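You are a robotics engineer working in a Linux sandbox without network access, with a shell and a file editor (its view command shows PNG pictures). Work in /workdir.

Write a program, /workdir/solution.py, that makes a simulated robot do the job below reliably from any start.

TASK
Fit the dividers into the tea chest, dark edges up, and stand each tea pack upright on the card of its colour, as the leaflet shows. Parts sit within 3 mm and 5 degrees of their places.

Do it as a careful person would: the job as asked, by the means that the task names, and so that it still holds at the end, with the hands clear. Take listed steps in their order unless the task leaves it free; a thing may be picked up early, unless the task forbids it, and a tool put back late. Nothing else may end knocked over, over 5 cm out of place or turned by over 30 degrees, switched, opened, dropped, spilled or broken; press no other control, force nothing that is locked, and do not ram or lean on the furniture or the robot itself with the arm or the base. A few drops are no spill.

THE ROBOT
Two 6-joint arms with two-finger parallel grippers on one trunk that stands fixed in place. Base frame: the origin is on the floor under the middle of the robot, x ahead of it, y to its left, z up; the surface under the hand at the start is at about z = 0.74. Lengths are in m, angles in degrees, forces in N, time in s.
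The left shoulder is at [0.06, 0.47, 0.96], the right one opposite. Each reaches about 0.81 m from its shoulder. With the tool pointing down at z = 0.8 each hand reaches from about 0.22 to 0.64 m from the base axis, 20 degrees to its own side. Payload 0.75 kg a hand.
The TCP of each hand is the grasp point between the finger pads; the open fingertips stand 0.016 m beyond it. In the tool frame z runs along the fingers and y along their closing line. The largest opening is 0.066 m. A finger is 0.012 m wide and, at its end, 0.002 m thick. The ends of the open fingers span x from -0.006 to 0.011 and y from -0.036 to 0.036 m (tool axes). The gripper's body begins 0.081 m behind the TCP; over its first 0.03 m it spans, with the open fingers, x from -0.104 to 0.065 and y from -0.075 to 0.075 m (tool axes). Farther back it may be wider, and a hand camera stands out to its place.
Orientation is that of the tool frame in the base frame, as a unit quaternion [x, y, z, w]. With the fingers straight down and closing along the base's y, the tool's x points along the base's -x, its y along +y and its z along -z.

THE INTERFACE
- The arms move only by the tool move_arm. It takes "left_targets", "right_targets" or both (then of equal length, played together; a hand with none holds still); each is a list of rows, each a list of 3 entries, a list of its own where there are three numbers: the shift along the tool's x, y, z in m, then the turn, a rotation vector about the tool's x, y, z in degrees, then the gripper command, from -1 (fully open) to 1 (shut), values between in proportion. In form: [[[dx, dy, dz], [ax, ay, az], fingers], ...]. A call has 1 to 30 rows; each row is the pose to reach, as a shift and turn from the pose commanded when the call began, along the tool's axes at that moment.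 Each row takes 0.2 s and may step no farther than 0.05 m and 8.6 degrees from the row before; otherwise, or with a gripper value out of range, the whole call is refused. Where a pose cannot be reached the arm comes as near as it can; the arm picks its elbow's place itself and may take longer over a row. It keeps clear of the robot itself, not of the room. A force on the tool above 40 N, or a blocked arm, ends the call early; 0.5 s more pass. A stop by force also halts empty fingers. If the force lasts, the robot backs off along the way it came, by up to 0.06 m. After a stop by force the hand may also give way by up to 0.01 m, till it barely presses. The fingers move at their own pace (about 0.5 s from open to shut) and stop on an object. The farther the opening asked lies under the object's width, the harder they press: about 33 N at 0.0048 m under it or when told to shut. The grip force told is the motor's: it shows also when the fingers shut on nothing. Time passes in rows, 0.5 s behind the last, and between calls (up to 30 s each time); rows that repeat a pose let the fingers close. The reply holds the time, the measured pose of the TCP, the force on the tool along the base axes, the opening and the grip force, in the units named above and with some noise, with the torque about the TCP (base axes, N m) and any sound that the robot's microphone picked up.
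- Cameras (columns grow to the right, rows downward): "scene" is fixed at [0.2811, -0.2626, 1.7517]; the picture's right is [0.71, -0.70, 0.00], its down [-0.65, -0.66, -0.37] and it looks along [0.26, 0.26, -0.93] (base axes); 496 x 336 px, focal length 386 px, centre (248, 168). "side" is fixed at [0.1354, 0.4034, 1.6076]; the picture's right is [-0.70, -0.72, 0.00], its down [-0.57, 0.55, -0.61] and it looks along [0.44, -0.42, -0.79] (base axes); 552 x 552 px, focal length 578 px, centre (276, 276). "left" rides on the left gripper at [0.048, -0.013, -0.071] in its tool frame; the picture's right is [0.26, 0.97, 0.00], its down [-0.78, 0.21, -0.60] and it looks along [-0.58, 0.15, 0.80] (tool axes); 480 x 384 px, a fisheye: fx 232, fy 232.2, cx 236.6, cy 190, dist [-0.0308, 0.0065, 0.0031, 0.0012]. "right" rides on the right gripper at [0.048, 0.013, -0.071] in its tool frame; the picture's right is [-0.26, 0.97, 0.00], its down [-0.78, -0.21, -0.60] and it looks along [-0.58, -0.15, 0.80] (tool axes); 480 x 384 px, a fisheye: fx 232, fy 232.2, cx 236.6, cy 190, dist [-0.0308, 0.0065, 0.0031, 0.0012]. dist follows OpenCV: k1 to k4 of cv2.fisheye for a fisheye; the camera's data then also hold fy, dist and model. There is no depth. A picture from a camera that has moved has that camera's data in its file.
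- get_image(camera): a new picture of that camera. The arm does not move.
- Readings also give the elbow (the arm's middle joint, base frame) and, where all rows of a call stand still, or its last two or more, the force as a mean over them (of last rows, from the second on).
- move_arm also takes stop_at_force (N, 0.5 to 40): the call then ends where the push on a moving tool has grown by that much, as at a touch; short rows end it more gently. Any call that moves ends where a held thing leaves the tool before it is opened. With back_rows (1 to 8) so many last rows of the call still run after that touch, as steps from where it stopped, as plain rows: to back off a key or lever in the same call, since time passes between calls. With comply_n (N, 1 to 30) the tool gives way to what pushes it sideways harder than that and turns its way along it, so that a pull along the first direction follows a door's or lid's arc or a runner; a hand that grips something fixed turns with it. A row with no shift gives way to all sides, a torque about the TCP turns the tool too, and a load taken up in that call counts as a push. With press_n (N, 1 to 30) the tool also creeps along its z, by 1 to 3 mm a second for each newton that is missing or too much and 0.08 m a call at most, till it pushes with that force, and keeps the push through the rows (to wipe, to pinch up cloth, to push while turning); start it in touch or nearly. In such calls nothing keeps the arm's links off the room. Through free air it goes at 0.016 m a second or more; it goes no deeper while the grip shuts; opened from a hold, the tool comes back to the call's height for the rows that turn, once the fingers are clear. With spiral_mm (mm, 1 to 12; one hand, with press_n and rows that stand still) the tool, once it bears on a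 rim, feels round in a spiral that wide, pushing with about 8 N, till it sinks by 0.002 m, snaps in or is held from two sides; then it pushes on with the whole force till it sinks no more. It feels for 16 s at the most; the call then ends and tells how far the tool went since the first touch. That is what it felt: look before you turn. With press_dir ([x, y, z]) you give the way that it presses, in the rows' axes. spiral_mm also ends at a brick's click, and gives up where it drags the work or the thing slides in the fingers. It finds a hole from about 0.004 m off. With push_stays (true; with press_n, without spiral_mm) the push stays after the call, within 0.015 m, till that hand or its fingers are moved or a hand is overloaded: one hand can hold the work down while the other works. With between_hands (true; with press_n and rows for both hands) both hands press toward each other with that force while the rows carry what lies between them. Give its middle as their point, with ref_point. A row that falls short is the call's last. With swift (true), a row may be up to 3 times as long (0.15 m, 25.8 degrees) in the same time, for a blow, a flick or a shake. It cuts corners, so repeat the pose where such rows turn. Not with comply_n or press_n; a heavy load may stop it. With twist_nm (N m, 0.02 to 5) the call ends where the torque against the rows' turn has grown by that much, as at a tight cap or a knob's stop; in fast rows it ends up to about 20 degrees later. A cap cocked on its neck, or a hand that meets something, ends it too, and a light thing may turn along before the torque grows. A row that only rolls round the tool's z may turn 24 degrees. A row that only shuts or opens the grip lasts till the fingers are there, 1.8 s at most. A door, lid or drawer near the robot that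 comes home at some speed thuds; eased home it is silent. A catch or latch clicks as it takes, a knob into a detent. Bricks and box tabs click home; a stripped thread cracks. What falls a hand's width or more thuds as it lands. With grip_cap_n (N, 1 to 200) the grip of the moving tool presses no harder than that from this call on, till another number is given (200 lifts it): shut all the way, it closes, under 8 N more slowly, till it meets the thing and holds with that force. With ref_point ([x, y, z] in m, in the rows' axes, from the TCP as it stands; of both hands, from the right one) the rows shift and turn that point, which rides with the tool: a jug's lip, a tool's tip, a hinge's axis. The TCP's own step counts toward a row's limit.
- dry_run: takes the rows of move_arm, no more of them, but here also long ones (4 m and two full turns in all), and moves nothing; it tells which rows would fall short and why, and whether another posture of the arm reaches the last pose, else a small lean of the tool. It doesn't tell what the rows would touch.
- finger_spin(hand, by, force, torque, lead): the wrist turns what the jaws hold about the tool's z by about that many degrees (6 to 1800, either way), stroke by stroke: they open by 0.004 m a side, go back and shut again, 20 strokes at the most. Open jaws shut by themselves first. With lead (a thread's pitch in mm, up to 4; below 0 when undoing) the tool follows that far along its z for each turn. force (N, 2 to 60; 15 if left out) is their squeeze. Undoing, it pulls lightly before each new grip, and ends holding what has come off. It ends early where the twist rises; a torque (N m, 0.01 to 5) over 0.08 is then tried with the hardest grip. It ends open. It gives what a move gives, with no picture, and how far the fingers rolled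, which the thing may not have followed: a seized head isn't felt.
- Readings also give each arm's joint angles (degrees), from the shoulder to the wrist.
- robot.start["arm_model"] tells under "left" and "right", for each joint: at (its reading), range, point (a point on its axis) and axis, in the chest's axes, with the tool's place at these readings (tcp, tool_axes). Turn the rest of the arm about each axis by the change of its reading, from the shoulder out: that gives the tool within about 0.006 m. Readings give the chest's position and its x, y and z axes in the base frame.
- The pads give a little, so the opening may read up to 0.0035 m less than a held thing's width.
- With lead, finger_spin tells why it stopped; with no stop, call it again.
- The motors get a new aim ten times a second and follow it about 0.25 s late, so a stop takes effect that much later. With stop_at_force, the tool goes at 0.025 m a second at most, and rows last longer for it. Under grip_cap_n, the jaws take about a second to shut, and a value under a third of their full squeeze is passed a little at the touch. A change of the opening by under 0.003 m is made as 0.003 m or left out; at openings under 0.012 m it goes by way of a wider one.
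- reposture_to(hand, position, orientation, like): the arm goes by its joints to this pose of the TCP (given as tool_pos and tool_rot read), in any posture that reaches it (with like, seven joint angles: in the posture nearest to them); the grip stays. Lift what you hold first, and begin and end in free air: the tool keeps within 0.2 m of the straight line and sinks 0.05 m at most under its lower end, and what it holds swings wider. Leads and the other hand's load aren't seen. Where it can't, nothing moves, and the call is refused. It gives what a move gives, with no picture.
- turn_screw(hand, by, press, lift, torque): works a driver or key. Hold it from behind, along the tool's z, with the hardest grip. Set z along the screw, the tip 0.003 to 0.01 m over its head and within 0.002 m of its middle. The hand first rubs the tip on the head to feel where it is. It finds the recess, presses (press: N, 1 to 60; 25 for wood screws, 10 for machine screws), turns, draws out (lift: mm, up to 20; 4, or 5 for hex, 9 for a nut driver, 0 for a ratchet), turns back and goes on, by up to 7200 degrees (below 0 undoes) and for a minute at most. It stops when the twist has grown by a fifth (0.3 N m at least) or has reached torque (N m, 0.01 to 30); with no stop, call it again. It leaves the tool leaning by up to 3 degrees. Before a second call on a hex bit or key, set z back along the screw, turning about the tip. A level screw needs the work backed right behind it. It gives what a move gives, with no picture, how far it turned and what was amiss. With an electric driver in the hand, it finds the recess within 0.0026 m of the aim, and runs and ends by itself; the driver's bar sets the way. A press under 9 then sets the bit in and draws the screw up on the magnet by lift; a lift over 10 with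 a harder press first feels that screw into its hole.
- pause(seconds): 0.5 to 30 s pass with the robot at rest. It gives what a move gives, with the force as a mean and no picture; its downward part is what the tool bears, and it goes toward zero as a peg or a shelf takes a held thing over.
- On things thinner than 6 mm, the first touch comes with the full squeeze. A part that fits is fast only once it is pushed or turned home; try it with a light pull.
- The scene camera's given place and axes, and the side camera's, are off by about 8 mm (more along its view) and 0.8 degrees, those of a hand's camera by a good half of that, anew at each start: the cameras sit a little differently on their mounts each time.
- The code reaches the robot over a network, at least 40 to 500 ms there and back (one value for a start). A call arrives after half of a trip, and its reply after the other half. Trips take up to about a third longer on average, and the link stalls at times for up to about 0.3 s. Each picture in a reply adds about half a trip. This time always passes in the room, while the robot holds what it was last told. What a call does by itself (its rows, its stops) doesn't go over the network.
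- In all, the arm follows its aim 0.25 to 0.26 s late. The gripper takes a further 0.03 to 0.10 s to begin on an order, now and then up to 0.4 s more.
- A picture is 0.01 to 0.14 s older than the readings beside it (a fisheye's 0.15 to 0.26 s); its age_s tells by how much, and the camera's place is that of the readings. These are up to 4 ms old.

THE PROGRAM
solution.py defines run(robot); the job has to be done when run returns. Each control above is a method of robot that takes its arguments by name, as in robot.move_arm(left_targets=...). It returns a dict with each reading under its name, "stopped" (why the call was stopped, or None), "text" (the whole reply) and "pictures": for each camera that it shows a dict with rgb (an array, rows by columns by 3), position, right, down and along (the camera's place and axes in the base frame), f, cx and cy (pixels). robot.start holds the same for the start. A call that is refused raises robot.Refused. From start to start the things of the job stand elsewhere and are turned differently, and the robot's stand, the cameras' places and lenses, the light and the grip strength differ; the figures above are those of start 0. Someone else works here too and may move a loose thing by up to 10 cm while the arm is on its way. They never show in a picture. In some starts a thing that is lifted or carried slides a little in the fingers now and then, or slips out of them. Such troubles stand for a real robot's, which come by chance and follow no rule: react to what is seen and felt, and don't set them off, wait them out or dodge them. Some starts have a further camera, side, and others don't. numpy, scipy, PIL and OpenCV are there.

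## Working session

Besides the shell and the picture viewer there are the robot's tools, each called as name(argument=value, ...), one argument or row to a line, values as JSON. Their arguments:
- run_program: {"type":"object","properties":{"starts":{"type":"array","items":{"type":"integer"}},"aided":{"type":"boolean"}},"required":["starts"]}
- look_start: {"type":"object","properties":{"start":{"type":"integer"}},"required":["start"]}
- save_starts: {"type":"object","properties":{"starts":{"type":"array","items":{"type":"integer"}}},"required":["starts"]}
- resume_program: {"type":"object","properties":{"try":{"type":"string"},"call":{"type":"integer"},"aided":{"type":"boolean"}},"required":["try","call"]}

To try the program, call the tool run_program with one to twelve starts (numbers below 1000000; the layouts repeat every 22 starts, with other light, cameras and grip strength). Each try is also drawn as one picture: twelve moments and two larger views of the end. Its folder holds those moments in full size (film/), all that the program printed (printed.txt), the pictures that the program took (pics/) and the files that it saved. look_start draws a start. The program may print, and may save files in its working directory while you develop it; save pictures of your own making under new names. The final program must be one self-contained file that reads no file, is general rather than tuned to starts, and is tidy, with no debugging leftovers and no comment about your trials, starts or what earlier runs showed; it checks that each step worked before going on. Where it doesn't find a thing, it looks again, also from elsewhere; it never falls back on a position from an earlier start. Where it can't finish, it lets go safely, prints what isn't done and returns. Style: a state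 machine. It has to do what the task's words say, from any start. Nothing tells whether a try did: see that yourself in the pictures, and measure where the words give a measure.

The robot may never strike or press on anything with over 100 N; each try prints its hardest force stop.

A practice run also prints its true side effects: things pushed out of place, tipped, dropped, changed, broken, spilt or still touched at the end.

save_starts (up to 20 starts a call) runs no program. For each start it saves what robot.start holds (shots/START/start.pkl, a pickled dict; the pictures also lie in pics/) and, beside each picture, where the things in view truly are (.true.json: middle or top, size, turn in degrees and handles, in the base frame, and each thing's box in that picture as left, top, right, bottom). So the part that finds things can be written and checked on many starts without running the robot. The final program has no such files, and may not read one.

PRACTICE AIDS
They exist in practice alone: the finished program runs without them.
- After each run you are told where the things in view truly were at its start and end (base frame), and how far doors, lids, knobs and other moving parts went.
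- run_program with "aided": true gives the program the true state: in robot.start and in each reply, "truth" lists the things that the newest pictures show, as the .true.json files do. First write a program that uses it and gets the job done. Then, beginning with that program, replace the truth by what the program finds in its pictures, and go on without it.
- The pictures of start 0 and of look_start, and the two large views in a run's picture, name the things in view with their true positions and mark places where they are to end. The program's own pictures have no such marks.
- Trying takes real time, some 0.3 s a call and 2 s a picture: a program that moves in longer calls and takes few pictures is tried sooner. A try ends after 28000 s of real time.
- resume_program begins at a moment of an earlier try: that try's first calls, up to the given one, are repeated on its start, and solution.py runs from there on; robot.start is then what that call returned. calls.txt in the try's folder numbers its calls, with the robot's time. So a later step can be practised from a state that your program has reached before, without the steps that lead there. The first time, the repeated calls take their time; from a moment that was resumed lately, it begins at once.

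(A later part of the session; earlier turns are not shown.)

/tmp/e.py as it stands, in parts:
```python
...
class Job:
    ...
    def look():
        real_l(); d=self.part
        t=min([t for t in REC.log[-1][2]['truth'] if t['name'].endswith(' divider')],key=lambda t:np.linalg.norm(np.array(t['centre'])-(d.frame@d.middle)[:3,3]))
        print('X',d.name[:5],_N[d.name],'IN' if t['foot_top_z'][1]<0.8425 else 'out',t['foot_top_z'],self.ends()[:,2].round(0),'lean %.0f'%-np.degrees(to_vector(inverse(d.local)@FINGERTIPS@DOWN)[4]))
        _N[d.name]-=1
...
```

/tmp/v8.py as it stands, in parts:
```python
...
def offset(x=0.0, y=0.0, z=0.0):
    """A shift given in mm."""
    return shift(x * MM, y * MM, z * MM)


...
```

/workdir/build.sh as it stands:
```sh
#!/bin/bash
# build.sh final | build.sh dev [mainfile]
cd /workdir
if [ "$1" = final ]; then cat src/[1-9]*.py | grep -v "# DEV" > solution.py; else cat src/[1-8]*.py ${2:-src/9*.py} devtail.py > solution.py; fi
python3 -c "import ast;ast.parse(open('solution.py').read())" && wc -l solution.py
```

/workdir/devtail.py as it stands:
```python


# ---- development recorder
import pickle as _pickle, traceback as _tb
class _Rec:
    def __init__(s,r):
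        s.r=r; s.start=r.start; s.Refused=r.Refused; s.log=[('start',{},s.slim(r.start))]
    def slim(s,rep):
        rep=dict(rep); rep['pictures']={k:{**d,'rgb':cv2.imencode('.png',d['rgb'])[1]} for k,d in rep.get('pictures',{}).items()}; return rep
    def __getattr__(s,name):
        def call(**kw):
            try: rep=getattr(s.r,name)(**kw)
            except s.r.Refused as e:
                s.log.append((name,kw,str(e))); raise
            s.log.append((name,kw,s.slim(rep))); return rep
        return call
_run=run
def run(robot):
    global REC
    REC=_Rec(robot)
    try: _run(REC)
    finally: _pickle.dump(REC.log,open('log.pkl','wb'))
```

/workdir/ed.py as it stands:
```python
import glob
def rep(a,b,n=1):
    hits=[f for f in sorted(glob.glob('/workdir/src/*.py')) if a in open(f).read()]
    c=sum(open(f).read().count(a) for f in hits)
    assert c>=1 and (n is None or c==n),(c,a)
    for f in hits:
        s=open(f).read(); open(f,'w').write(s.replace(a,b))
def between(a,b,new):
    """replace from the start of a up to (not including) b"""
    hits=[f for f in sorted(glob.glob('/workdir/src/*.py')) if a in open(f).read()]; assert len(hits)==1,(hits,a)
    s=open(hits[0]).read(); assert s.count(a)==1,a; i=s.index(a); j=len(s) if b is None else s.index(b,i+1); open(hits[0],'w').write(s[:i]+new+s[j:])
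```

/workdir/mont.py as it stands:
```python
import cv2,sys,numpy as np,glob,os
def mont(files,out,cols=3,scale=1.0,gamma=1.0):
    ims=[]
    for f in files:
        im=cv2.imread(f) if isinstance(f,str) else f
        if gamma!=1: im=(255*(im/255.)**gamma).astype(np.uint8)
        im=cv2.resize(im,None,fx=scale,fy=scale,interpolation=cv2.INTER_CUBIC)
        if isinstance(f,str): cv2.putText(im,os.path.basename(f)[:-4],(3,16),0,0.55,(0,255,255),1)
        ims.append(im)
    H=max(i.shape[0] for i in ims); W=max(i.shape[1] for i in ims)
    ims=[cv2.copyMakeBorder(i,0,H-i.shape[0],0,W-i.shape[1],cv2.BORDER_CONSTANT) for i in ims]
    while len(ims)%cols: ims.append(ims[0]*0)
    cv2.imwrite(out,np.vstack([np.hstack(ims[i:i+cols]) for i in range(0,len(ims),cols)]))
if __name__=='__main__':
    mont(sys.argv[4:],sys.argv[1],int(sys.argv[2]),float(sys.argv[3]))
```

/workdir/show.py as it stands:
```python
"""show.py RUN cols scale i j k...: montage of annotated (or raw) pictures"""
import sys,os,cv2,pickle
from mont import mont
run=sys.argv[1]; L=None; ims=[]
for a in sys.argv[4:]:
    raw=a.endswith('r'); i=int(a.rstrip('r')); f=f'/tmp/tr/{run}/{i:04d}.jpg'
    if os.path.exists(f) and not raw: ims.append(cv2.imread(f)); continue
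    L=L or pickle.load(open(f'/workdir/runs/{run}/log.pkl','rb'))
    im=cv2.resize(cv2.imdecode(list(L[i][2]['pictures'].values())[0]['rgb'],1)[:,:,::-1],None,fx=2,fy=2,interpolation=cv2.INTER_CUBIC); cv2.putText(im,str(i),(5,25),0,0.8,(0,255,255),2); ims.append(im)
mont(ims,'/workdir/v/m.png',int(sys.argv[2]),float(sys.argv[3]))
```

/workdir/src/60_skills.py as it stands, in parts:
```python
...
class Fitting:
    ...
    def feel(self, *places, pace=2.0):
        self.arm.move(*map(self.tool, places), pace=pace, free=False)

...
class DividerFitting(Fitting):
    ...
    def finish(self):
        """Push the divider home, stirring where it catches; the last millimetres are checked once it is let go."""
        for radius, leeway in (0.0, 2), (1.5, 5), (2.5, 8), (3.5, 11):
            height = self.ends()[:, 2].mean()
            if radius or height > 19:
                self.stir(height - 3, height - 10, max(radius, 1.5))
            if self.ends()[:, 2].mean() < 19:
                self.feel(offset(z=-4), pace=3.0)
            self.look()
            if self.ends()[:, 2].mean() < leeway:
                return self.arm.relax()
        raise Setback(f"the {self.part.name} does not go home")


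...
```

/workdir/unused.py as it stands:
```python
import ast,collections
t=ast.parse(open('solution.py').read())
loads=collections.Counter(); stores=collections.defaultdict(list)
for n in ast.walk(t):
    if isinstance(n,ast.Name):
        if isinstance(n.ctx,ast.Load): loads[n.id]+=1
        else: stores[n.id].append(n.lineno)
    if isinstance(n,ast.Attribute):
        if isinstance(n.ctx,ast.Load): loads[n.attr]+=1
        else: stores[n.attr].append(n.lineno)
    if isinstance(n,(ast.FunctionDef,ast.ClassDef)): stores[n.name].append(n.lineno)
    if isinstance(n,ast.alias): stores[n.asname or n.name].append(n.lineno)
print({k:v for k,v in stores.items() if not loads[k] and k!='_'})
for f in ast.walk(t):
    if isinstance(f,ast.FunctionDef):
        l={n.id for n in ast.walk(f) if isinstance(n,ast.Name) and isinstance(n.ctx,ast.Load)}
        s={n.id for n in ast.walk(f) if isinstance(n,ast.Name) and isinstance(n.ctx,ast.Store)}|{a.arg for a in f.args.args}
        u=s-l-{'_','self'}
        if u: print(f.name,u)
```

run_program(
  starts=[146,137,34,144,102,109],
  aided=true,
)

```text
start 146: the program ran to its end; ended at 337 s after 181 calls; force stops 0; side effects: none; picture: runs/057_start146/film.png
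truly, at the start (base frame, m): long divider middle [0.607, 0.258, 0.773], turned -81.0 degrees; short divider middle [0.429, 0.23, 0.773], turned -81.0 degrees; short divider middle [0.489, 0.239, 0.773], turned -81.0 degrees; short divider middle [0.548, 0.249, 0.773], turned -81.0 degrees; black tea pack middle [0.645, -0.454, 0.785], turned -80.0 degrees; blue tea pack middle [0.52, -0.307, 0.785], turned -84.0 degrees; green tea pack middle [0.734, -0.357, 0.785], turned -84.0 degrees; yellow tea pack middle [0.545, -0.469, 0.785], turned -81.0 degrees; red tea pack middle [0.621, -0.292, 0.785], turned -83.0 degrees; orange tea pack middle [0.722, -0.276, 0.785], turned -82.0 degrees; purple tea pack middle [0.532, -0.388, 0.785], turned -79.0 degrees; white tea pack middle [0.639, -0.388, 0.785], turned 93.0 degrees; cocoa drink box middle [0.367, -0.919, 0.757], turned 11.0 degrees; divider holder middle [0.518, 0.244, 0.753], turned -81.0 degrees; divider tray middle [0.538, 0.247, 0.746], turned -81.0 degrees; tea chest middle [0.544, -0.088, 0.77], turned -81.0 degrees
truly, at the end (base frame, m): long divider middle [0.332, -0.035, 0.774], turned -88.0 degrees; short divider middle [0.33, 0.012, 0.774], turned 3.0 degrees; short divider middle [0.334, -0.084, 0.774], turned 2.0 degrees; short divider middle [0.332, -0.035, 0.774], turned 3.0 degrees; black tea pack middle [0.645, -0.454, 0.785], turned -80.0 degrees; blue tea pack middle [0.52, -0.307, 0.785], turned -84.0 degrees; green tea pack middle [0.734, -0.357, 0.785], turned -84.0 degrees; yellow tea pack middle [0.545, -0.469, 0.785], turned -81.0 degrees; red tea pack middle [0.621, -0.292, 0.785], turned -83.0 degrees; orange tea pack middle [0.722, -0.276, 0.785], turned -82.0 degrees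; purple tea pack middle [0.532, -0.388, 0.785], turned -79.0 degrees; white tea pack middle [0.639, -0.388, 0.785], turned 93.0 degrees; breakfast tray middle [0.374, 0.665, 0.749], turned -81.0 degrees; cocoa drink box middle [0.367, -0.919, 0.757], turned 11.0 degrees
1
X long  4 out [0.774, 0.844] [24. 46.] lean 5
X long  3 IN [0.778, 0.828] [29. 30.] lean 5
X middl 1 out [0.779, 0.844] [28. 49.] lean 2
X middl 0 IN [0.781, 0.829] [30. 35.] lean 1
X right 0 IN [0.782, 0.829] [30. 31.] lean 25
X left  0 IN [0.782, 0.828] [30. 33.] lean 7
left: []

start 137: the program ran to its end; ended at 584 s after 327 calls; force stops 0; side effects: none; picture: runs/057_start137/film.png
truly, at the start (base frame, m): long divider middle [0.648, 0.236, 0.773], turned -96.0 degrees; short divider middle [0.469, 0.255, 0.773], turned -96.0 degrees; short divider middle [0.529, 0.248, 0.773], turned -96.0 degrees; short divider middle [0.588, 0.242, 0.773], turned -96.0 degrees; black tea pack middle [0.507, -0.425, 0.785], turned -95.0 degrees; blue tea pack middle [0.423, -0.251, 0.785], turned -99.0 degrees; green tea pack middle [0.617, -0.354, 0.785], turned -99.0 degrees; yellow tea pack middle [0.406, -0.414, 0.785], turned -96.0 degrees; red tea pack middle [0.524, -0.262, 0.785], turned -98.0 degrees; orange tea pack middle [0.626, -0.273, 0.785], turned -97.0 degrees; purple tea pack middle [0.414, -0.333, 0.785], turned -94.0 degrees; white tea pack middle [0.516, -0.344, 0.785], turned -93.0 degrees; tea tray middle [0.516, -0.344, 0.746], turned -96.0 degrees; tea chest middle [0.502, -0.045, 0.77], turned -96.0 degrees
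truly, at the end (base frame, m): long divider middle [0.323, -0.01, 0.774], turned 90.0 degrees; short divider middle [0.323, 0.038, 0.774], turned 0.0 degrees; short divider middle [0.323, -0.058, 0.774], turned 0.0 degrees; short divider middle [0.323, -0.01, 0.774], turned 0.0 degrees; black tea pack middle [0.507, -0.425, 0.785], turned -95.0 degrees; blue tea pack middle [0.423, -0.251, 0.785], turned -99.0 degrees; green tea pack middle [0.617, -0.354, 0.785], turned -99.0 degrees; yellow tea pack middle [0.406, -0.414, 0.785], turned -96.0 degrees; red tea pack middle [0.524, -0.262, 0.785], turned -98.0 degrees; orange tea pack middle [0.626, -0.273, 0.785], turned -97.0 degrees; purple tea pack middle [0.414, -0.333, 0.785], turned -94.0 degrees; white tea pack middle [0.516, -0.344, 0.785], turned -93.0 degrees; raisin box middle [0.244, -0.817, 0.75], turned -8.0 degrees; cocoa drink box middle [0.12, -0.804, 0.757], turned -4.0 degrees; cheese pack middle [0.358, -0.83, 0.75], turned -5.0 degrees; breakfast tray middle [0.53, 0.726, 0.749], turned -96.0 degrees
-1
pick_part: the left arm stopped: stopped in row 7 (left hand): the held thing left the tool; the commanded pose is now the measured one
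X long  4 out [0.775, 0.844] [25. 47.] lean -1
X long  3 out [0.775, 0.844] [25. 47.] lean -7
X long  2 out [0.776, 0.844] [26. 46.] lean -13
fit_part: the long divider does not enter its second slot
fit_part: forced
X long  1 out [0.774, 0.844] [25. 46.] lean 5
X long  0 IN [0.778, 0.829] [29. 30.] lean 4
X middl 1 out [0.779, 0.844] [30. 46.] lean 4
X middl 0 IN [0.78, 0.831] [30. 32.] lean 4
X right 6 out [0.779, 0.844] [30. 46.] lean 6
X right 5 out [0.779, 0.844] [30. 45.] lean 0
X right 4 out [0.779, 0.844] [31. 44.] lean -4
fit_part: the right divider does not enter its second slot
fit_part: the left arm does not reach [ 0.31 -0.06  0.82]
X right 3 out [0.784, 0.844] [34. 47.] lean 4
X right 2 out [0.782, 0.844] [32. 48.] lean -1
X right 1 out [0.784, 0.844] [35. 46.] lean -5
fit_part: the right divider does not enter its second slot
X right 0 IN [0.778, 0.827] [31. 29.] lean -7
X left  0 IN [0.779, 0.825] [28. 29.] lean 10
left: []

start 34: the program ran to its end; ended at 425 s after 219 calls; force stops 0; side effects: none; picture: runs/057_start34/film.png
truly, at the start (base frame, m): long divider middle [0.628, 0.264, 0.773], turned -93.0 degrees; short divider middle [0.448, 0.273, 0.773], turned -93.0 degrees; short divider middle [0.508, 0.27, 0.773], turned -93.0 degrees; short divider middle [0.568, 0.267, 0.773], turned -93.0 degrees; black tea pack middle [0.523, -0.404, 0.785], turned -92.0 degrees; blue tea pack middle [0.429, -0.235, 0.785], turned -96.0 degrees; green tea pack middle [0.629, -0.327, 0.785], turned -96.0 degrees; yellow tea pack middle [0.421, -0.399, 0.785], turned -93.0 degrees; red tea pack middle [0.531, -0.24, 0.785], turned -95.0 degrees; orange tea pack middle [0.633, -0.245, 0.785], turned -94.0 degrees; purple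 tea pack middle [0.425, -0.317, 0.785], turned -91.0 degrees; white tea pack middle [0.551, -0.334, 0.785], turned -167.0 degrees; tea chest middle [0.497, -0.025, 0.77], turned -93.0 degrees; tea tray middle [0.527, -0.322, 0.746], turned -93.0 degrees
truly, at the end (base frame, m): long divider middle [0.336, -0.021, 0.774], turned -89.0 degrees; short divider middle [0.335, 0.027, 0.774], turned 1.0 degrees; short divider middle [0.337, -0.069, 0.774], turned 1.0 degrees; short divider middle [0.336, -0.021, 0.774], turned 1.0 degrees; black tea pack middle [0.523, -0.404, 0.785], turned -92.0 degrees; blue tea pack middle [0.429, -0.235, 0.785], turned -96.0 degrees; green tea pack middle [0.629, -0.327, 0.785], turned -96.0 degrees; yellow tea pack middle [0.421, -0.399, 0.785], turned -93.0 degrees; red tea pack middle [0.531, -0.24, 0.785], turned -95.0 degrees; orange tea pack middle [0.633, -0.245, 0.785], turned -94.0 degrees; purple tea pack middle [0.425, -0.317, 0.785], turned -91.0 degrees; white tea pack middle [0.551, -0.334, 0.785], turned -167.0 degrees; cocoa drink box middle [0.156, -0.803, 0.757], turned -1.0 degrees; raisin box middle [0.281, -0.81, 0.75], turned -5.0 degrees; breakfast tray middle [0.483, 0.747, 0.749], turned -93.0 degrees
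1
X long  4 out [0.776, 0.844] [27. 45.] lean 6
X long  3 out [0.778, 0.844] [29. 45.] lean 2
X long  2 out [0.777, 0.844] [26. 48.] lean -4
fit_part: the long divider does not enter its second slot
fit_part: forced
X long  1 out [0.774, 0.844] [25. 45.] lean 5
X long  0 IN [0.781, 0.834] [32. 35.] lean 4
X middl 1 out [0.78, 0.844] [29. 48.] lean 3
X middl 0 IN [0.78, 0.831] [31. 33.] lean 2
X right 0 IN [0.782, 0.829] [31. 32.] lean 14
X left  0 IN [0.783, 0.829] [31. 32.] lean 10
left: []

start 144: the program ran to its end; ended at 429 s after 247 calls; force stops 0; side effects: none; picture: runs/057_start144/film.png
truly, at the start (base frame, m): long divider middle [0.628, 0.263, 0.773], turned -93.0 degrees; short divider middle [0.448, 0.273, 0.773], turned -93.0 degrees; short divider middle [0.508, 0.27, 0.773], turned -93.0 degrees; short divider middle [0.568, 0.267, 0.773], turned -93.0 degrees; black tea pack middle [0.523, -0.404, 0.785], turned -92.0 degrees; blue tea pack middle [0.429, -0.235, 0.785], turned -96.0 degrees; green tea pack middle [0.629, -0.327, 0.785], turned -96.0 degrees; yellow tea pack middle [0.421, -0.399, 0.785], turned -93.0 degrees; red tea pack middle [0.531, -0.24, 0.785], turned -95.0 degrees; orange tea pack middle [0.633, -0.246, 0.785], turned -94.0 degrees; purple tea pack middle [0.425, -0.317, 0.785], turned -91.0 degrees; white tea pack middle [0.551, -0.334, 0.785], turned -167.0 degrees; tea chest middle [0.497, -0.025, 0.77], turned -93.0 degrees; divider holder middle [0.538, 0.268, 0.753], turned -93.0 degrees; divider tray middle [0.558, 0.267, 0.746], turned -93.0 degrees; tea tray middle [0.527, -0.322, 0.746], turned -93.0 degrees
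truly, at the end (base frame, m): long divider middle [0.336, -0.02, 0.774], turned -88.0 degrees; short divider middle [0.335, 0.028, 0.774], turned 2.0 degrees; short divider middle [0.338, -0.068, 0.774], turned 2.0 degrees; short divider middle [0.337, -0.02, 0.774], turned 2.0 degrees; black tea pack middle [0.523, -0.404, 0.785], turned -92.0 degrees; blue tea pack middle [0.429, -0.235, 0.785], turned -96.0 degrees; green tea pack middle [0.629, -0.327, 0.785], turned -96.0 degrees; yellow tea pack middle [0.421, -0.399, 0.785], turned -93.0 degrees; red tea pack middle [0.531, -0.24, 0.785], turned -95.0 degrees; orange tea pack middle [0.633, -0.246, 0.785], turned -94.0 degrees; purple tea pack middle [0.425, -0.317, 0.785], turned -91.0 degrees; white tea pack middle [0.551, -0.334, 0.785], turned -167.0 degrees; cocoa drink box middle [0.156, -0.803, 0.757], turned -1.0 degrees; raisin box middle [0.281, -0.81, 0.75], turned -5.0 degrees; breakfast tray middle [0.483, 0.747, 0.749], turned -93.0 degrees
-1
X long  1 out [0.777, 0.844] [29. 29.] lean 11
fit_part: the long divider does not go home
fit_part: forced
X long  0 IN [0.779, 0.83] [30. 31.] lean 12
X middl 0 IN [0.78, 0.827] [30. 31.] lean 9
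X right 6 out [0.781, 0.844] [30. 50.] lean 7
X right 5 out [0.781, 0.844] [29. 51.] lean -1
X right 4 IN [0.78, 0.827] [30. 32.] lean -1
fit_part: the left arm does not reach [ 0.31 -0.07  0.85]
X left  0 IN [0.782, 0.83] [30. 35.] lean 12
left: []

start 102: the program ran to its end; ended at 413 s after 225 calls; force stops 0; side effects: none; picture: runs/057_start102/film.png
truly, at the start (base frame, m): long divider middle [0.607, 0.258, 0.773], turned -81.0 degrees; short divider middle [0.429, 0.23, 0.773], turned -81.0 degrees; short divider middle [0.489, 0.239, 0.773], turned -81.0 degrees; short divider middle [0.548, 0.249, 0.773], turned -81.0 degrees; black tea pack middle [0.646, -0.454, 0.785], turned -80.0 degrees; blue tea pack middle [0.52, -0.307, 0.785], turned -84.0 degrees; green tea pack middle [0.734, -0.357, 0.785], turned -84.0 degrees; yellow tea pack middle [0.545, -0.469, 0.785], turned -81.0 degrees; red tea pack middle [0.621, -0.291, 0.785], turned -83.0 degrees; orange tea pack middle [0.722, -0.276, 0.785], turned -82.0 degrees; purple tea pack middle [0.532, -0.388, 0.785], turned -79.0 degrees; white tea pack middle [0.64, -0.388, 0.785], turned 93.0 degrees; divider holder middle [0.518, 0.244, 0.753], turned -81.0 degrees; tea chest middle [0.544, -0.088, 0.77], turned -81.0 degrees; divider tray middle [0.538, 0.247, 0.746], turned -81.0 degrees
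truly, at the end (base frame, m): long divider middle [0.332, -0.034, 0.774], turned -87.0 degrees; short divider middle [0.329, 0.015, 0.774], turned 3.0 degrees; short divider middle [0.334, -0.082, 0.774], turned 3.0 degrees; short divider middle [0.331, -0.034, 0.774], turned 3.0 degrees; black tea pack middle [0.646, -0.454, 0.785], turned -80.0 degrees; blue tea pack middle [0.52, -0.307, 0.785], turned -84.0 degrees; green tea pack middle [0.734, -0.357, 0.785], turned -84.0 degrees; yellow tea pack middle [0.545, -0.469, 0.785], turned -81.0 degrees; red tea pack middle [0.621, -0.291, 0.785], turned -83.0 degrees; orange tea pack middle [0.722, -0.276, 0.785], turned -82.0 degrees; purple tea pack middle [0.532, -0.388, 0.785], turned -79.0 degrees; white tea pack middle [0.64, -0.388, 0.785], turned 93.0 degrees; breakfast tray middle [0.374, 0.665, 0.749], turned -81.0 degrees; cocoa drink box middle [0.368, -0.919, 0.757], turned 11.0 degrees
0
X long  3 out [0.775, 0.846] [27. 44.] lean 8
X long  2 out [0.776, 0.846] [27. 44.] lean 3
X long  1 out [0.77, 0.846] [21. 42.] lean -4
fit_part: the long divider does not enter its second slot
fit_part: forced
X long  0 IN [0.778, 0.833] [30. 33.] lean 12
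X middl 1 out [0.779, 0.846] [30. 43.] lean 7
X middl 0 IN [0.779, 0.835] [29. 33.] lean 6
X right 0 IN [0.783, 0.831] [30. 28.] lean 27
fit_part: the right divider is not to be seen in the hand
X right -1 IN [0.783, 0.837] [31. 34.] lean 28
X left  1 out [0.774, 0.846] [25. 48.] lean 3
X left  0 IN [0.779, 0.831] [29. 33.] lean 1
left: []

start 109: the program ran to its end; ended at 443 s after 226 calls; force stops 0; side effects: none; picture: runs/057_start109/film.png
truly, at the start (base frame, m): long divider middle [0.688, 0.26, 0.773], turned -99.0 degrees; short divider middle [0.51, 0.288, 0.773], turned -99.0 degrees; short divider middle [0.57, 0.278, 0.773], turned -99.0 degrees; short divider middle [0.629, 0.269, 0.773], turned -99.0 degrees; black tea pack middle [0.509, -0.36, 0.785], turned -99.0 degrees; blue tea pack middle [0.439, -0.18, 0.785], turned -103.0 degrees; green tea pack middle [0.625, -0.298, 0.785], turned -103.0 degrees; yellow tea pack middle [0.409, -0.342, 0.785], turned -100.0 degrees; red tea pack middle [0.539, -0.199, 0.785], turned -102.0 degrees; orange tea pack middle [0.639, -0.217, 0.785], turned -101.0 degrees; purple tea pack middle [0.424, -0.261, 0.785], turned -98.0 degrees; white tea pack middle [0.536, -0.267, 0.785], turned -85.0 degrees; tea tray middle [0.524, -0.28, 0.746], turned -100.0 degrees; tea chest middle [0.533, 0.019, 0.77], turned -100.0 degrees; breakfast tray middle [0.618, 0.786, 0.749], turned -100.0 degrees
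truly, at the end (base frame, m): long divider middle [0.331, 0.01, 0.774], turned -86.0 degrees; short divider middle [0.327, 0.057, 0.774], turned 4.0 degrees; short divider middle [0.334, -0.038, 0.774], turned 4.0 degrees; short divider middle [0.331, 0.01, 0.774], turned 4.0 degrees; black tea pack middle [0.509, -0.36, 0.785], turned -99.0 degrees; blue tea pack middle [0.439, -0.18, 0.785], turned -103.0 degrees; green tea pack middle [0.625, -0.298, 0.785], turned -103.0 degrees; yellow tea pack middle [0.409, -0.342, 0.785], turned -100.0 degrees; red tea pack middle [0.539, -0.199, 0.785], turned -102.0 degrees; orange tea pack middle [0.639, -0.217, 0.785], turned -101.0 degrees; purple tea pack middle [0.424, -0.261, 0.785], turned -98.0 degrees; white tea pack middle [0.536, -0.267, 0.785], turned -85.0 degrees; raisin box middle [0.218, -0.732, 0.75], turned -12.0 degrees; cocoa drink box middle [0.095, -0.709, 0.757], turned -8.0 degrees; cheese pack middle [0.331, -0.752, 0.75], turned -9.0 degrees
-1
X long  1 out [0.777, 0.844] [26. 45.] lean 5
X long  0 IN [0.781, 0.83] [31. 31.] lean 5
X middl 0 IN [0.783, 0.83] [31. 34.] lean 9
X right 6 out [0.78, 0.844] [27. 50.] lean 1
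X right 5 out [0.783, 0.844] [31. 46.] lean -4
X right 4 out [0.779, 0.844] [27. 49.] lean -12
fit_part: the right divider does not enter its second slot
X right 3 out [0.779, 0.844] [28. 46.] lean -19
fit_part: the left arm does not reach [ 0.32 -0.04  0.82]
X right 2 out [0.779, 0.844] [27. 50.] lean 2
X right 1 out [0.779, 0.844] [26. 48.] lean -6
X right 0 IN [0.781, 0.828] [29. 31.] lean -6
X left  1 out [0.779, 0.844] [28. 48.] lean 2
X left  0 IN [0.781, 0.829] [30. 33.] lean 1
left: []
```

```bash
cd /workdir && python3 trace.py 057_start102 >/dev/null; awk '/STATE fit_part right/{f=1} f' runs/057_start102/trace.txt | awk '/fit right/{split($0,a,"q="); q=substr(a[2],1,4)+0; if($1!=k){ if(k)print k,"bestq",b,"first",f0; k=$1; b=0; f0=q}; if(q>b)b=q; next} !/fit chest/{print}' | head -42 | cut -c1-190
```

```text
 156 STATE fit_part right divider t=280
 156   > run
 157    move l [304. -86. 861.] err [-3.2  4.9 -9.9] [ 1.2  0.7 -0.1] w=6.8 F=[-0.3, 4.2, -0.2]  at [ 6.5  6.1 56.8  3.5  5.1 87.2]
 158    SEEN [ 7.8  4.2 55.3  5.1  3.6 83.8] [ 6.5  3.9 69.6] [  0.91 -10.6   -0.16]
 159    move l [302. -84. 862.] err [-0.4  0.8 -3.6] [0.3 0.3 0.1] w=6.8 F=[0.0, 0.5, -1.7]  at [ 9.3  1.  62.8  6.2  1.  94.1]
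 160    move l [302. -84. 862.] err [-0.8 -1.2 -1.2] [-0.3  0.2 -0.1] w=6.8 F=[1.8, -4.8, -0.9]  at [ 9.  -1.3 65.2  5.8 -1.5 96.6]
 160   > enter_near_slot
 161    move l [302. -84. 832.] err [-1.1  0.  -0.4] [-0.1  0.4  0. ] w=6.8 F=[1.1, -1.1, 1.8]  at [ 8.6 -0.1 36.   5.5  0.1 67. ]
 162    move l [302. -84. 832.] err [-0.6 -0.1 -2. ] [0.  0.3 0.2] w=6.8 F=[-0.8, 4.3, 0.4]  at [ 9.2 -0.2 34.4  6.   0.4 65.7]
 163    move l [302. -84. 832.] err [-1.1  1.2 -2.4] [0.3 0.3 0.2] w=6.8 F=[0.7, -3.0, -2.1]  at [ 8.8  1.4 34.   5.6  1.7 65.4]
 164    move l [302. -84. 832.] err [ 2.  -0.   1.9] [-0.4 -0.2 -0. ] w=6.8 F=[0.4, -4.3, -1.1]  at [12.2 -0.4 38.   8.7 -0.2 70.5]
 165    FEEL l [291. -84. 832.] err [ 4.3  0.6 -0.3] [-0.1 -0.1  0.2] w=6.8 F=[0.8, 1.1, -0.5]  at [ 3.4  0.2 35.8 -0.   0.7 68.1]
158 bestq 0.59 first 0.49
 166    SEEN [ 3.2  0.2 36.  -0.2  0.6 68.2] [ 1.5  0.4 52.1] [ -0.1  -12.01   0.14]
 166   > enter_far_slot
 168    FEEL l [300. -84. 817.] err [ 2.5  0.4 -0.2] [ 0.  -0.1  0.1] w=6.8 F=[-0.6, 2.9, 0.7]  at [-0.4  0.2 29.9 -0.4  0.6 30.2]
166 bestq 0.53 first 0.49
 169    SEEN [-1.3  0.6 30.4 -1.4  1.  28. ] [-1.3  0.8 29.2] [-0.07  0.89  0.16]
 169 PRINT X right 0 IN [0.783, 0.831] [30. 28.] lean 27
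 170    FEEL l [303. -84. 800.] err [ 0.  -0.2  0.3] [0.2 0.3 0.2] w=6.8 F=[-0.6, 1.6, 1.2]  at [-0.1 -0.3 14.6 -0.1  0.2 13.9]
 170   > finish
 171    FEEL l [303. -84. 782.] err [ 0.1 -0.2  1.9] [ 0.2 -0.3  0.1] w=6.8 F=[-0.6, 1.6, 4.4]  at [ 0.3 -0.2 -2.4  0.3  0.1 -1.4]
169 bestq 0.62 first 0.48
 172 PRINT fit_part: the right divider is not to be seen in the hand
 172 STATE back_off right divider t=311
 173    FEEL l [303. -85. 784.] err [0.1 0.2 0.2] [-0.   0.1  0. ] w=6.8 F=[0.3, -2.9, 3.1]  at [ 0.3 -0.8 -2.5  0.3 -0.  -1.5]
 174    move l [303. -84. 871.] err [-1.6  0.7 -4. ] [ 0.1  0.3 -0.2] w=6.8 F=[0.3, -0.7, -1.4]  at [-1.7  1.  80.6 -1.7  1.1 80.7]
 174 STATE get_bearings right divider t=315
 174 STATE fit_part right divider t=315
 174   > run
 175    move l [304. -84. 862.] err [-0.4 -0.6  0.5] [-0.2 -0.1  0.2] w=6.8 F=[-0.2, 2.0, 0.9]  at [ 9.7 -0.9 66.7  6.3 -0.2 98.8]
172 bestq 0.34 first 0.06
 176    SEEN [ 8.3 -1.6 68.7  5.9 -1.4 96. ] [ 7.1 -1.5 82.3] [ -0.   -10.16   0.1 ]
 176   > enter_near_slot
 177    move l [303. -83. 830.] err [ 0.7 -0.9  1.8] [-0.2  0.2  0.2] w=6.8 F=[-1.0, -0.8, 1.2]  at [10.5 -1.1 38.1  7.3 -0.6 69.6]
 178    move l [303. -83. 830.] err [-0.9  2.  -2.9] [0.3 0.3 0.1] w=6.8 F=[0.6, -0.6, -1.5]  at [ 8.9  2.2 33.5  5.7  2.4 64.8]
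 179    move l [303. -83. 830.] err [ 0.  -2.1  3.5] [-0.5  0.   0. ] w=6.8 F=[-0.3, 2.2, -0.1]  at [ 9.9 -2.5 39.7  6.6 -2.1 71.6]
 180    move l [303. -83. 830.] err [-0.   0.6 -2.3] [0.5 0.  0.4] w=6.8 F=[-0.7, 3.9, 0.1]  at [10.   0.7 33.9  6.6  1.4 65.8]
 181    FEEL l [292. -83. 830.] err [ 1.9 -0.8  2.5] [-0.   0.   0.2] w=6.8 F=[0.4, 5.3, 1.1]  at [ 0.8 -1.  38.8 -2.5 -0.5 70.7]
176 bestq 0.47 first 0.39
 182    SEEN [ 0.7 -0.4 36.9 -2.7  1.  69.1] [-1.   0.3 53. ] [  0.26 -11.96   0.56]
 182   > enter_far_slot
```

```bash
cd /workdir && awk '/STATE pick_part right/{f=1} /STATE fit_part right/{exit} f' runs/057_start102/trace.txt | cut -c1-150;  python3 show.py 057_start102 3 0.55 152 158 166 169 172 172r
```

```text
 146 STATE pick_part right divider t=266
 147    move l [482. 266. 866.] err [ 2.8 -0.7  2.2] [ 0.  -0.6 -0.2] w=29.8 F=[0.9, 0.0, 1.6]
 148       fit divider holder q=0.94 n=518 d= [0.9 0.3 0.6] [-0.2  -0.5   0.14]
 148       fit right divider q=0.92 n=196 d= [ 0.2  0.2 -0. ] [ 0.1  -0.04 -0.04]
 149    move l [483. 265. 824.] err [ 1.3 -0.8  1.4] [-0.  -0.4 -0.1] w=29.8 F=[-0.3, -0.4, 1.5]
 150       fit divider holder q=0.96 n=421 d= [ 0.3 -0.   0.9] [-0.35 -0.64  0.09]
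 150       fit right divider q=0.92 n=224 d= [-0.2 -0.   0.2] [0.03 0.13 0.03]
 151    move l [483. 266. 789.] err [ 2.9 -1.6  1.2] [-0.3 -0.1 -0. ] w=29.8 F=[0.3, 0.5, 0.5]
 152    move l [483. 266. 789.] err [ 1.8 -0.   1.2] [ 0.1 -0.5 -0.1] w=29.8 F=[2.5, 0.1, -2.9]
 153    move l [483. 266. 789.] err [-0.6 -0.4 -1.7] [0.3 0.2 0. ] w=29.8 F=[-1.1, 0.7, -0.1]
 154       fit divider holder q=0.80 n=348 d= [-1.2  0.8  0.4] [-0.32 -0.63 -0.09]
 154       fit right divider q=0.84 n=228 d= [ 0.4 -0.1 -0.1] [-0.17 -0.23 -0.08]
 155    grip (0.0, 200) w=6.8
 156    move l [480. 265. 858.] err [ 1.1 -0.3  1.6] [ 0.1 -0.2 -0.2] w=6.8 F=[-0.3, 0.0, -1.7]Traceback (most recent call last):
  File "/workdir/show.py", line 9, in <module>
    im=cv2.resize(cv2.imdecode(list(L[i][2]['pictures'].values())[0]['rgb'],1)[:,:,::-1],None,fx=2,fy=2,interpolation=cv2.INTER_CUBIC); cv2.putText(im,str(i),(5,25),0,0.8,(0,255,255),2); ims.append(im)
                               ~~~~~~~~~~~~~~~~~~~~~~~~~~~~~~~~~~^^^
IndexError: list index out of range
```

View /workdir/v/m.png

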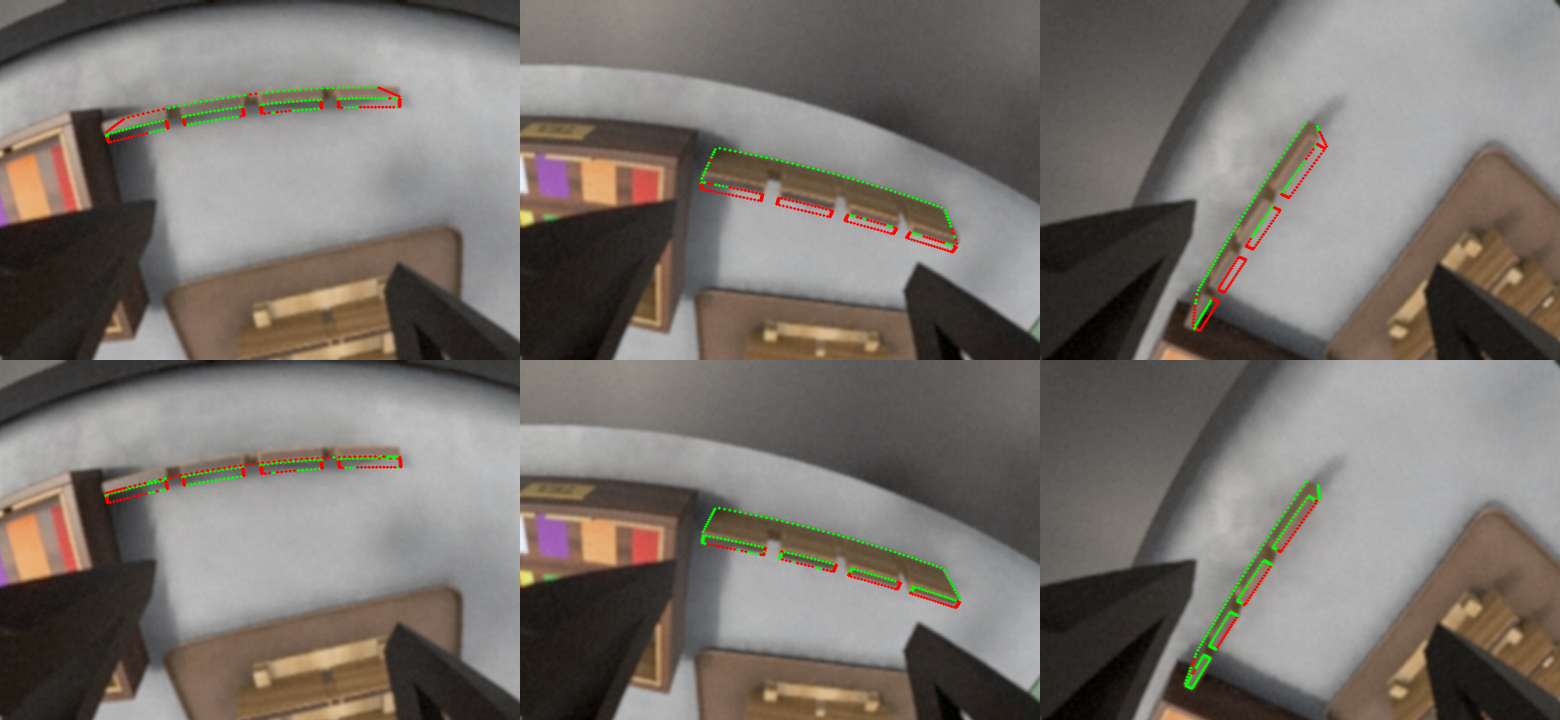

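```bash
cd /workdir && python3 show.py 057_start102 3 0.55 154 158 166 169 172 172r
```

```text
(no output)
```

View /workdir/v/m.png

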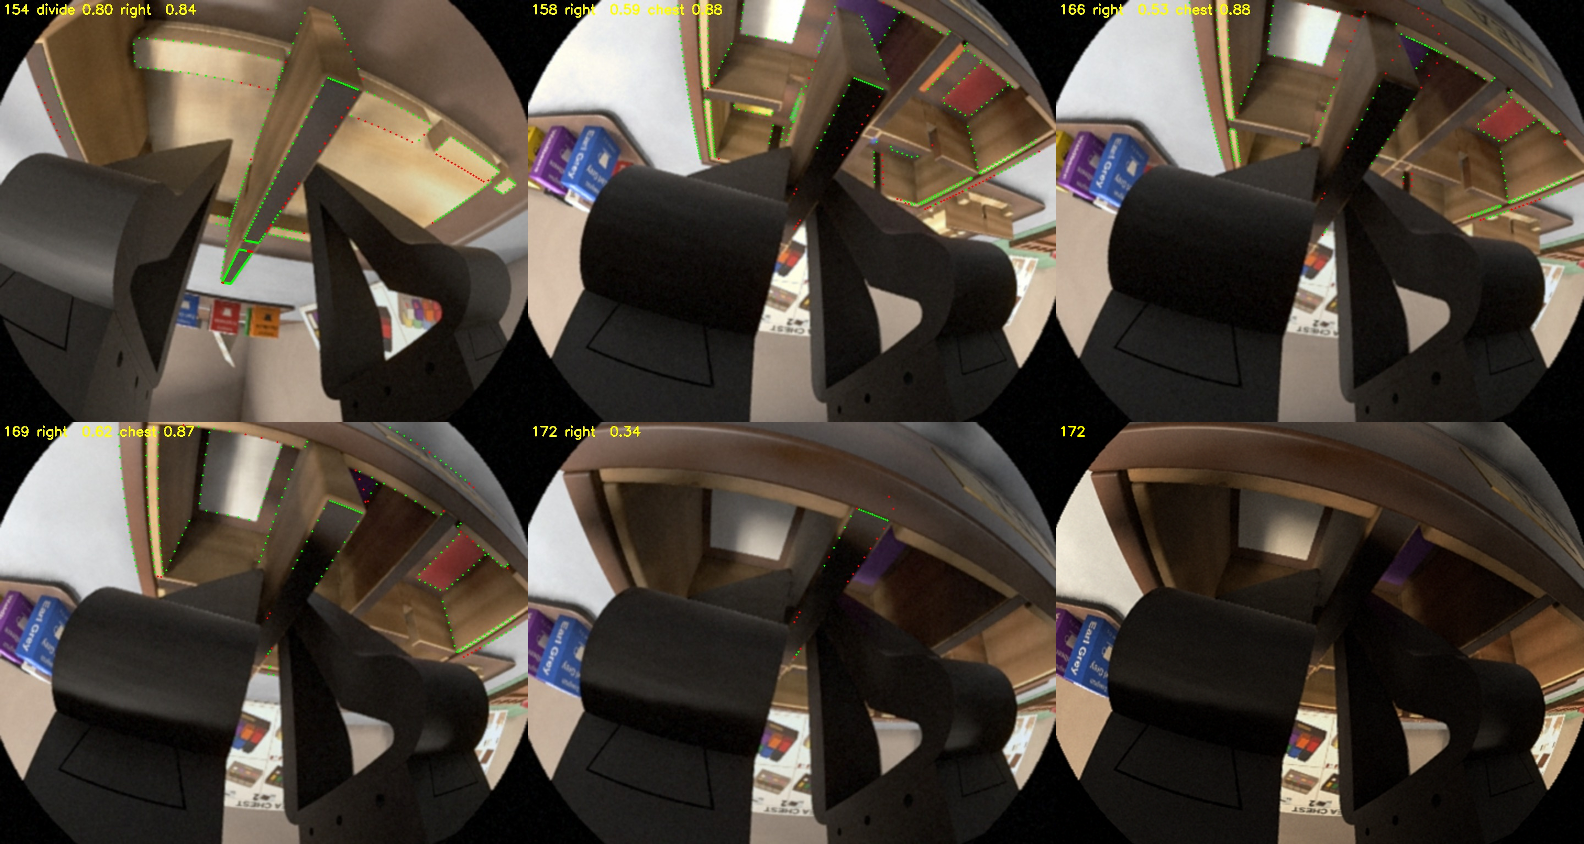

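```bash
cd /workdir && cat > /tmp/p.py <<'E'
from ed import *
rep('''                self.feel(offset(z=-4), pace=3.0)
            self.look()
''','''                self.feel(offset(z=-4), pace=3.0)
            with suppress(Setback):  # down here the hand's shadow may hide it
                self.look()
''')
E
python3 - < /tmp/p.py; python3 unused.py; rm -rf src_v9; cp -r src src_v9; ./build.sh dev
```

```text
{'_tb': [1958], '__getattr__': [1964], 'dev': [1083]}
holder_shape {'eye'}
tray_shape {'eye'}
slide_toll {'slide'}
slim {'s'}
1946 solution.py
```

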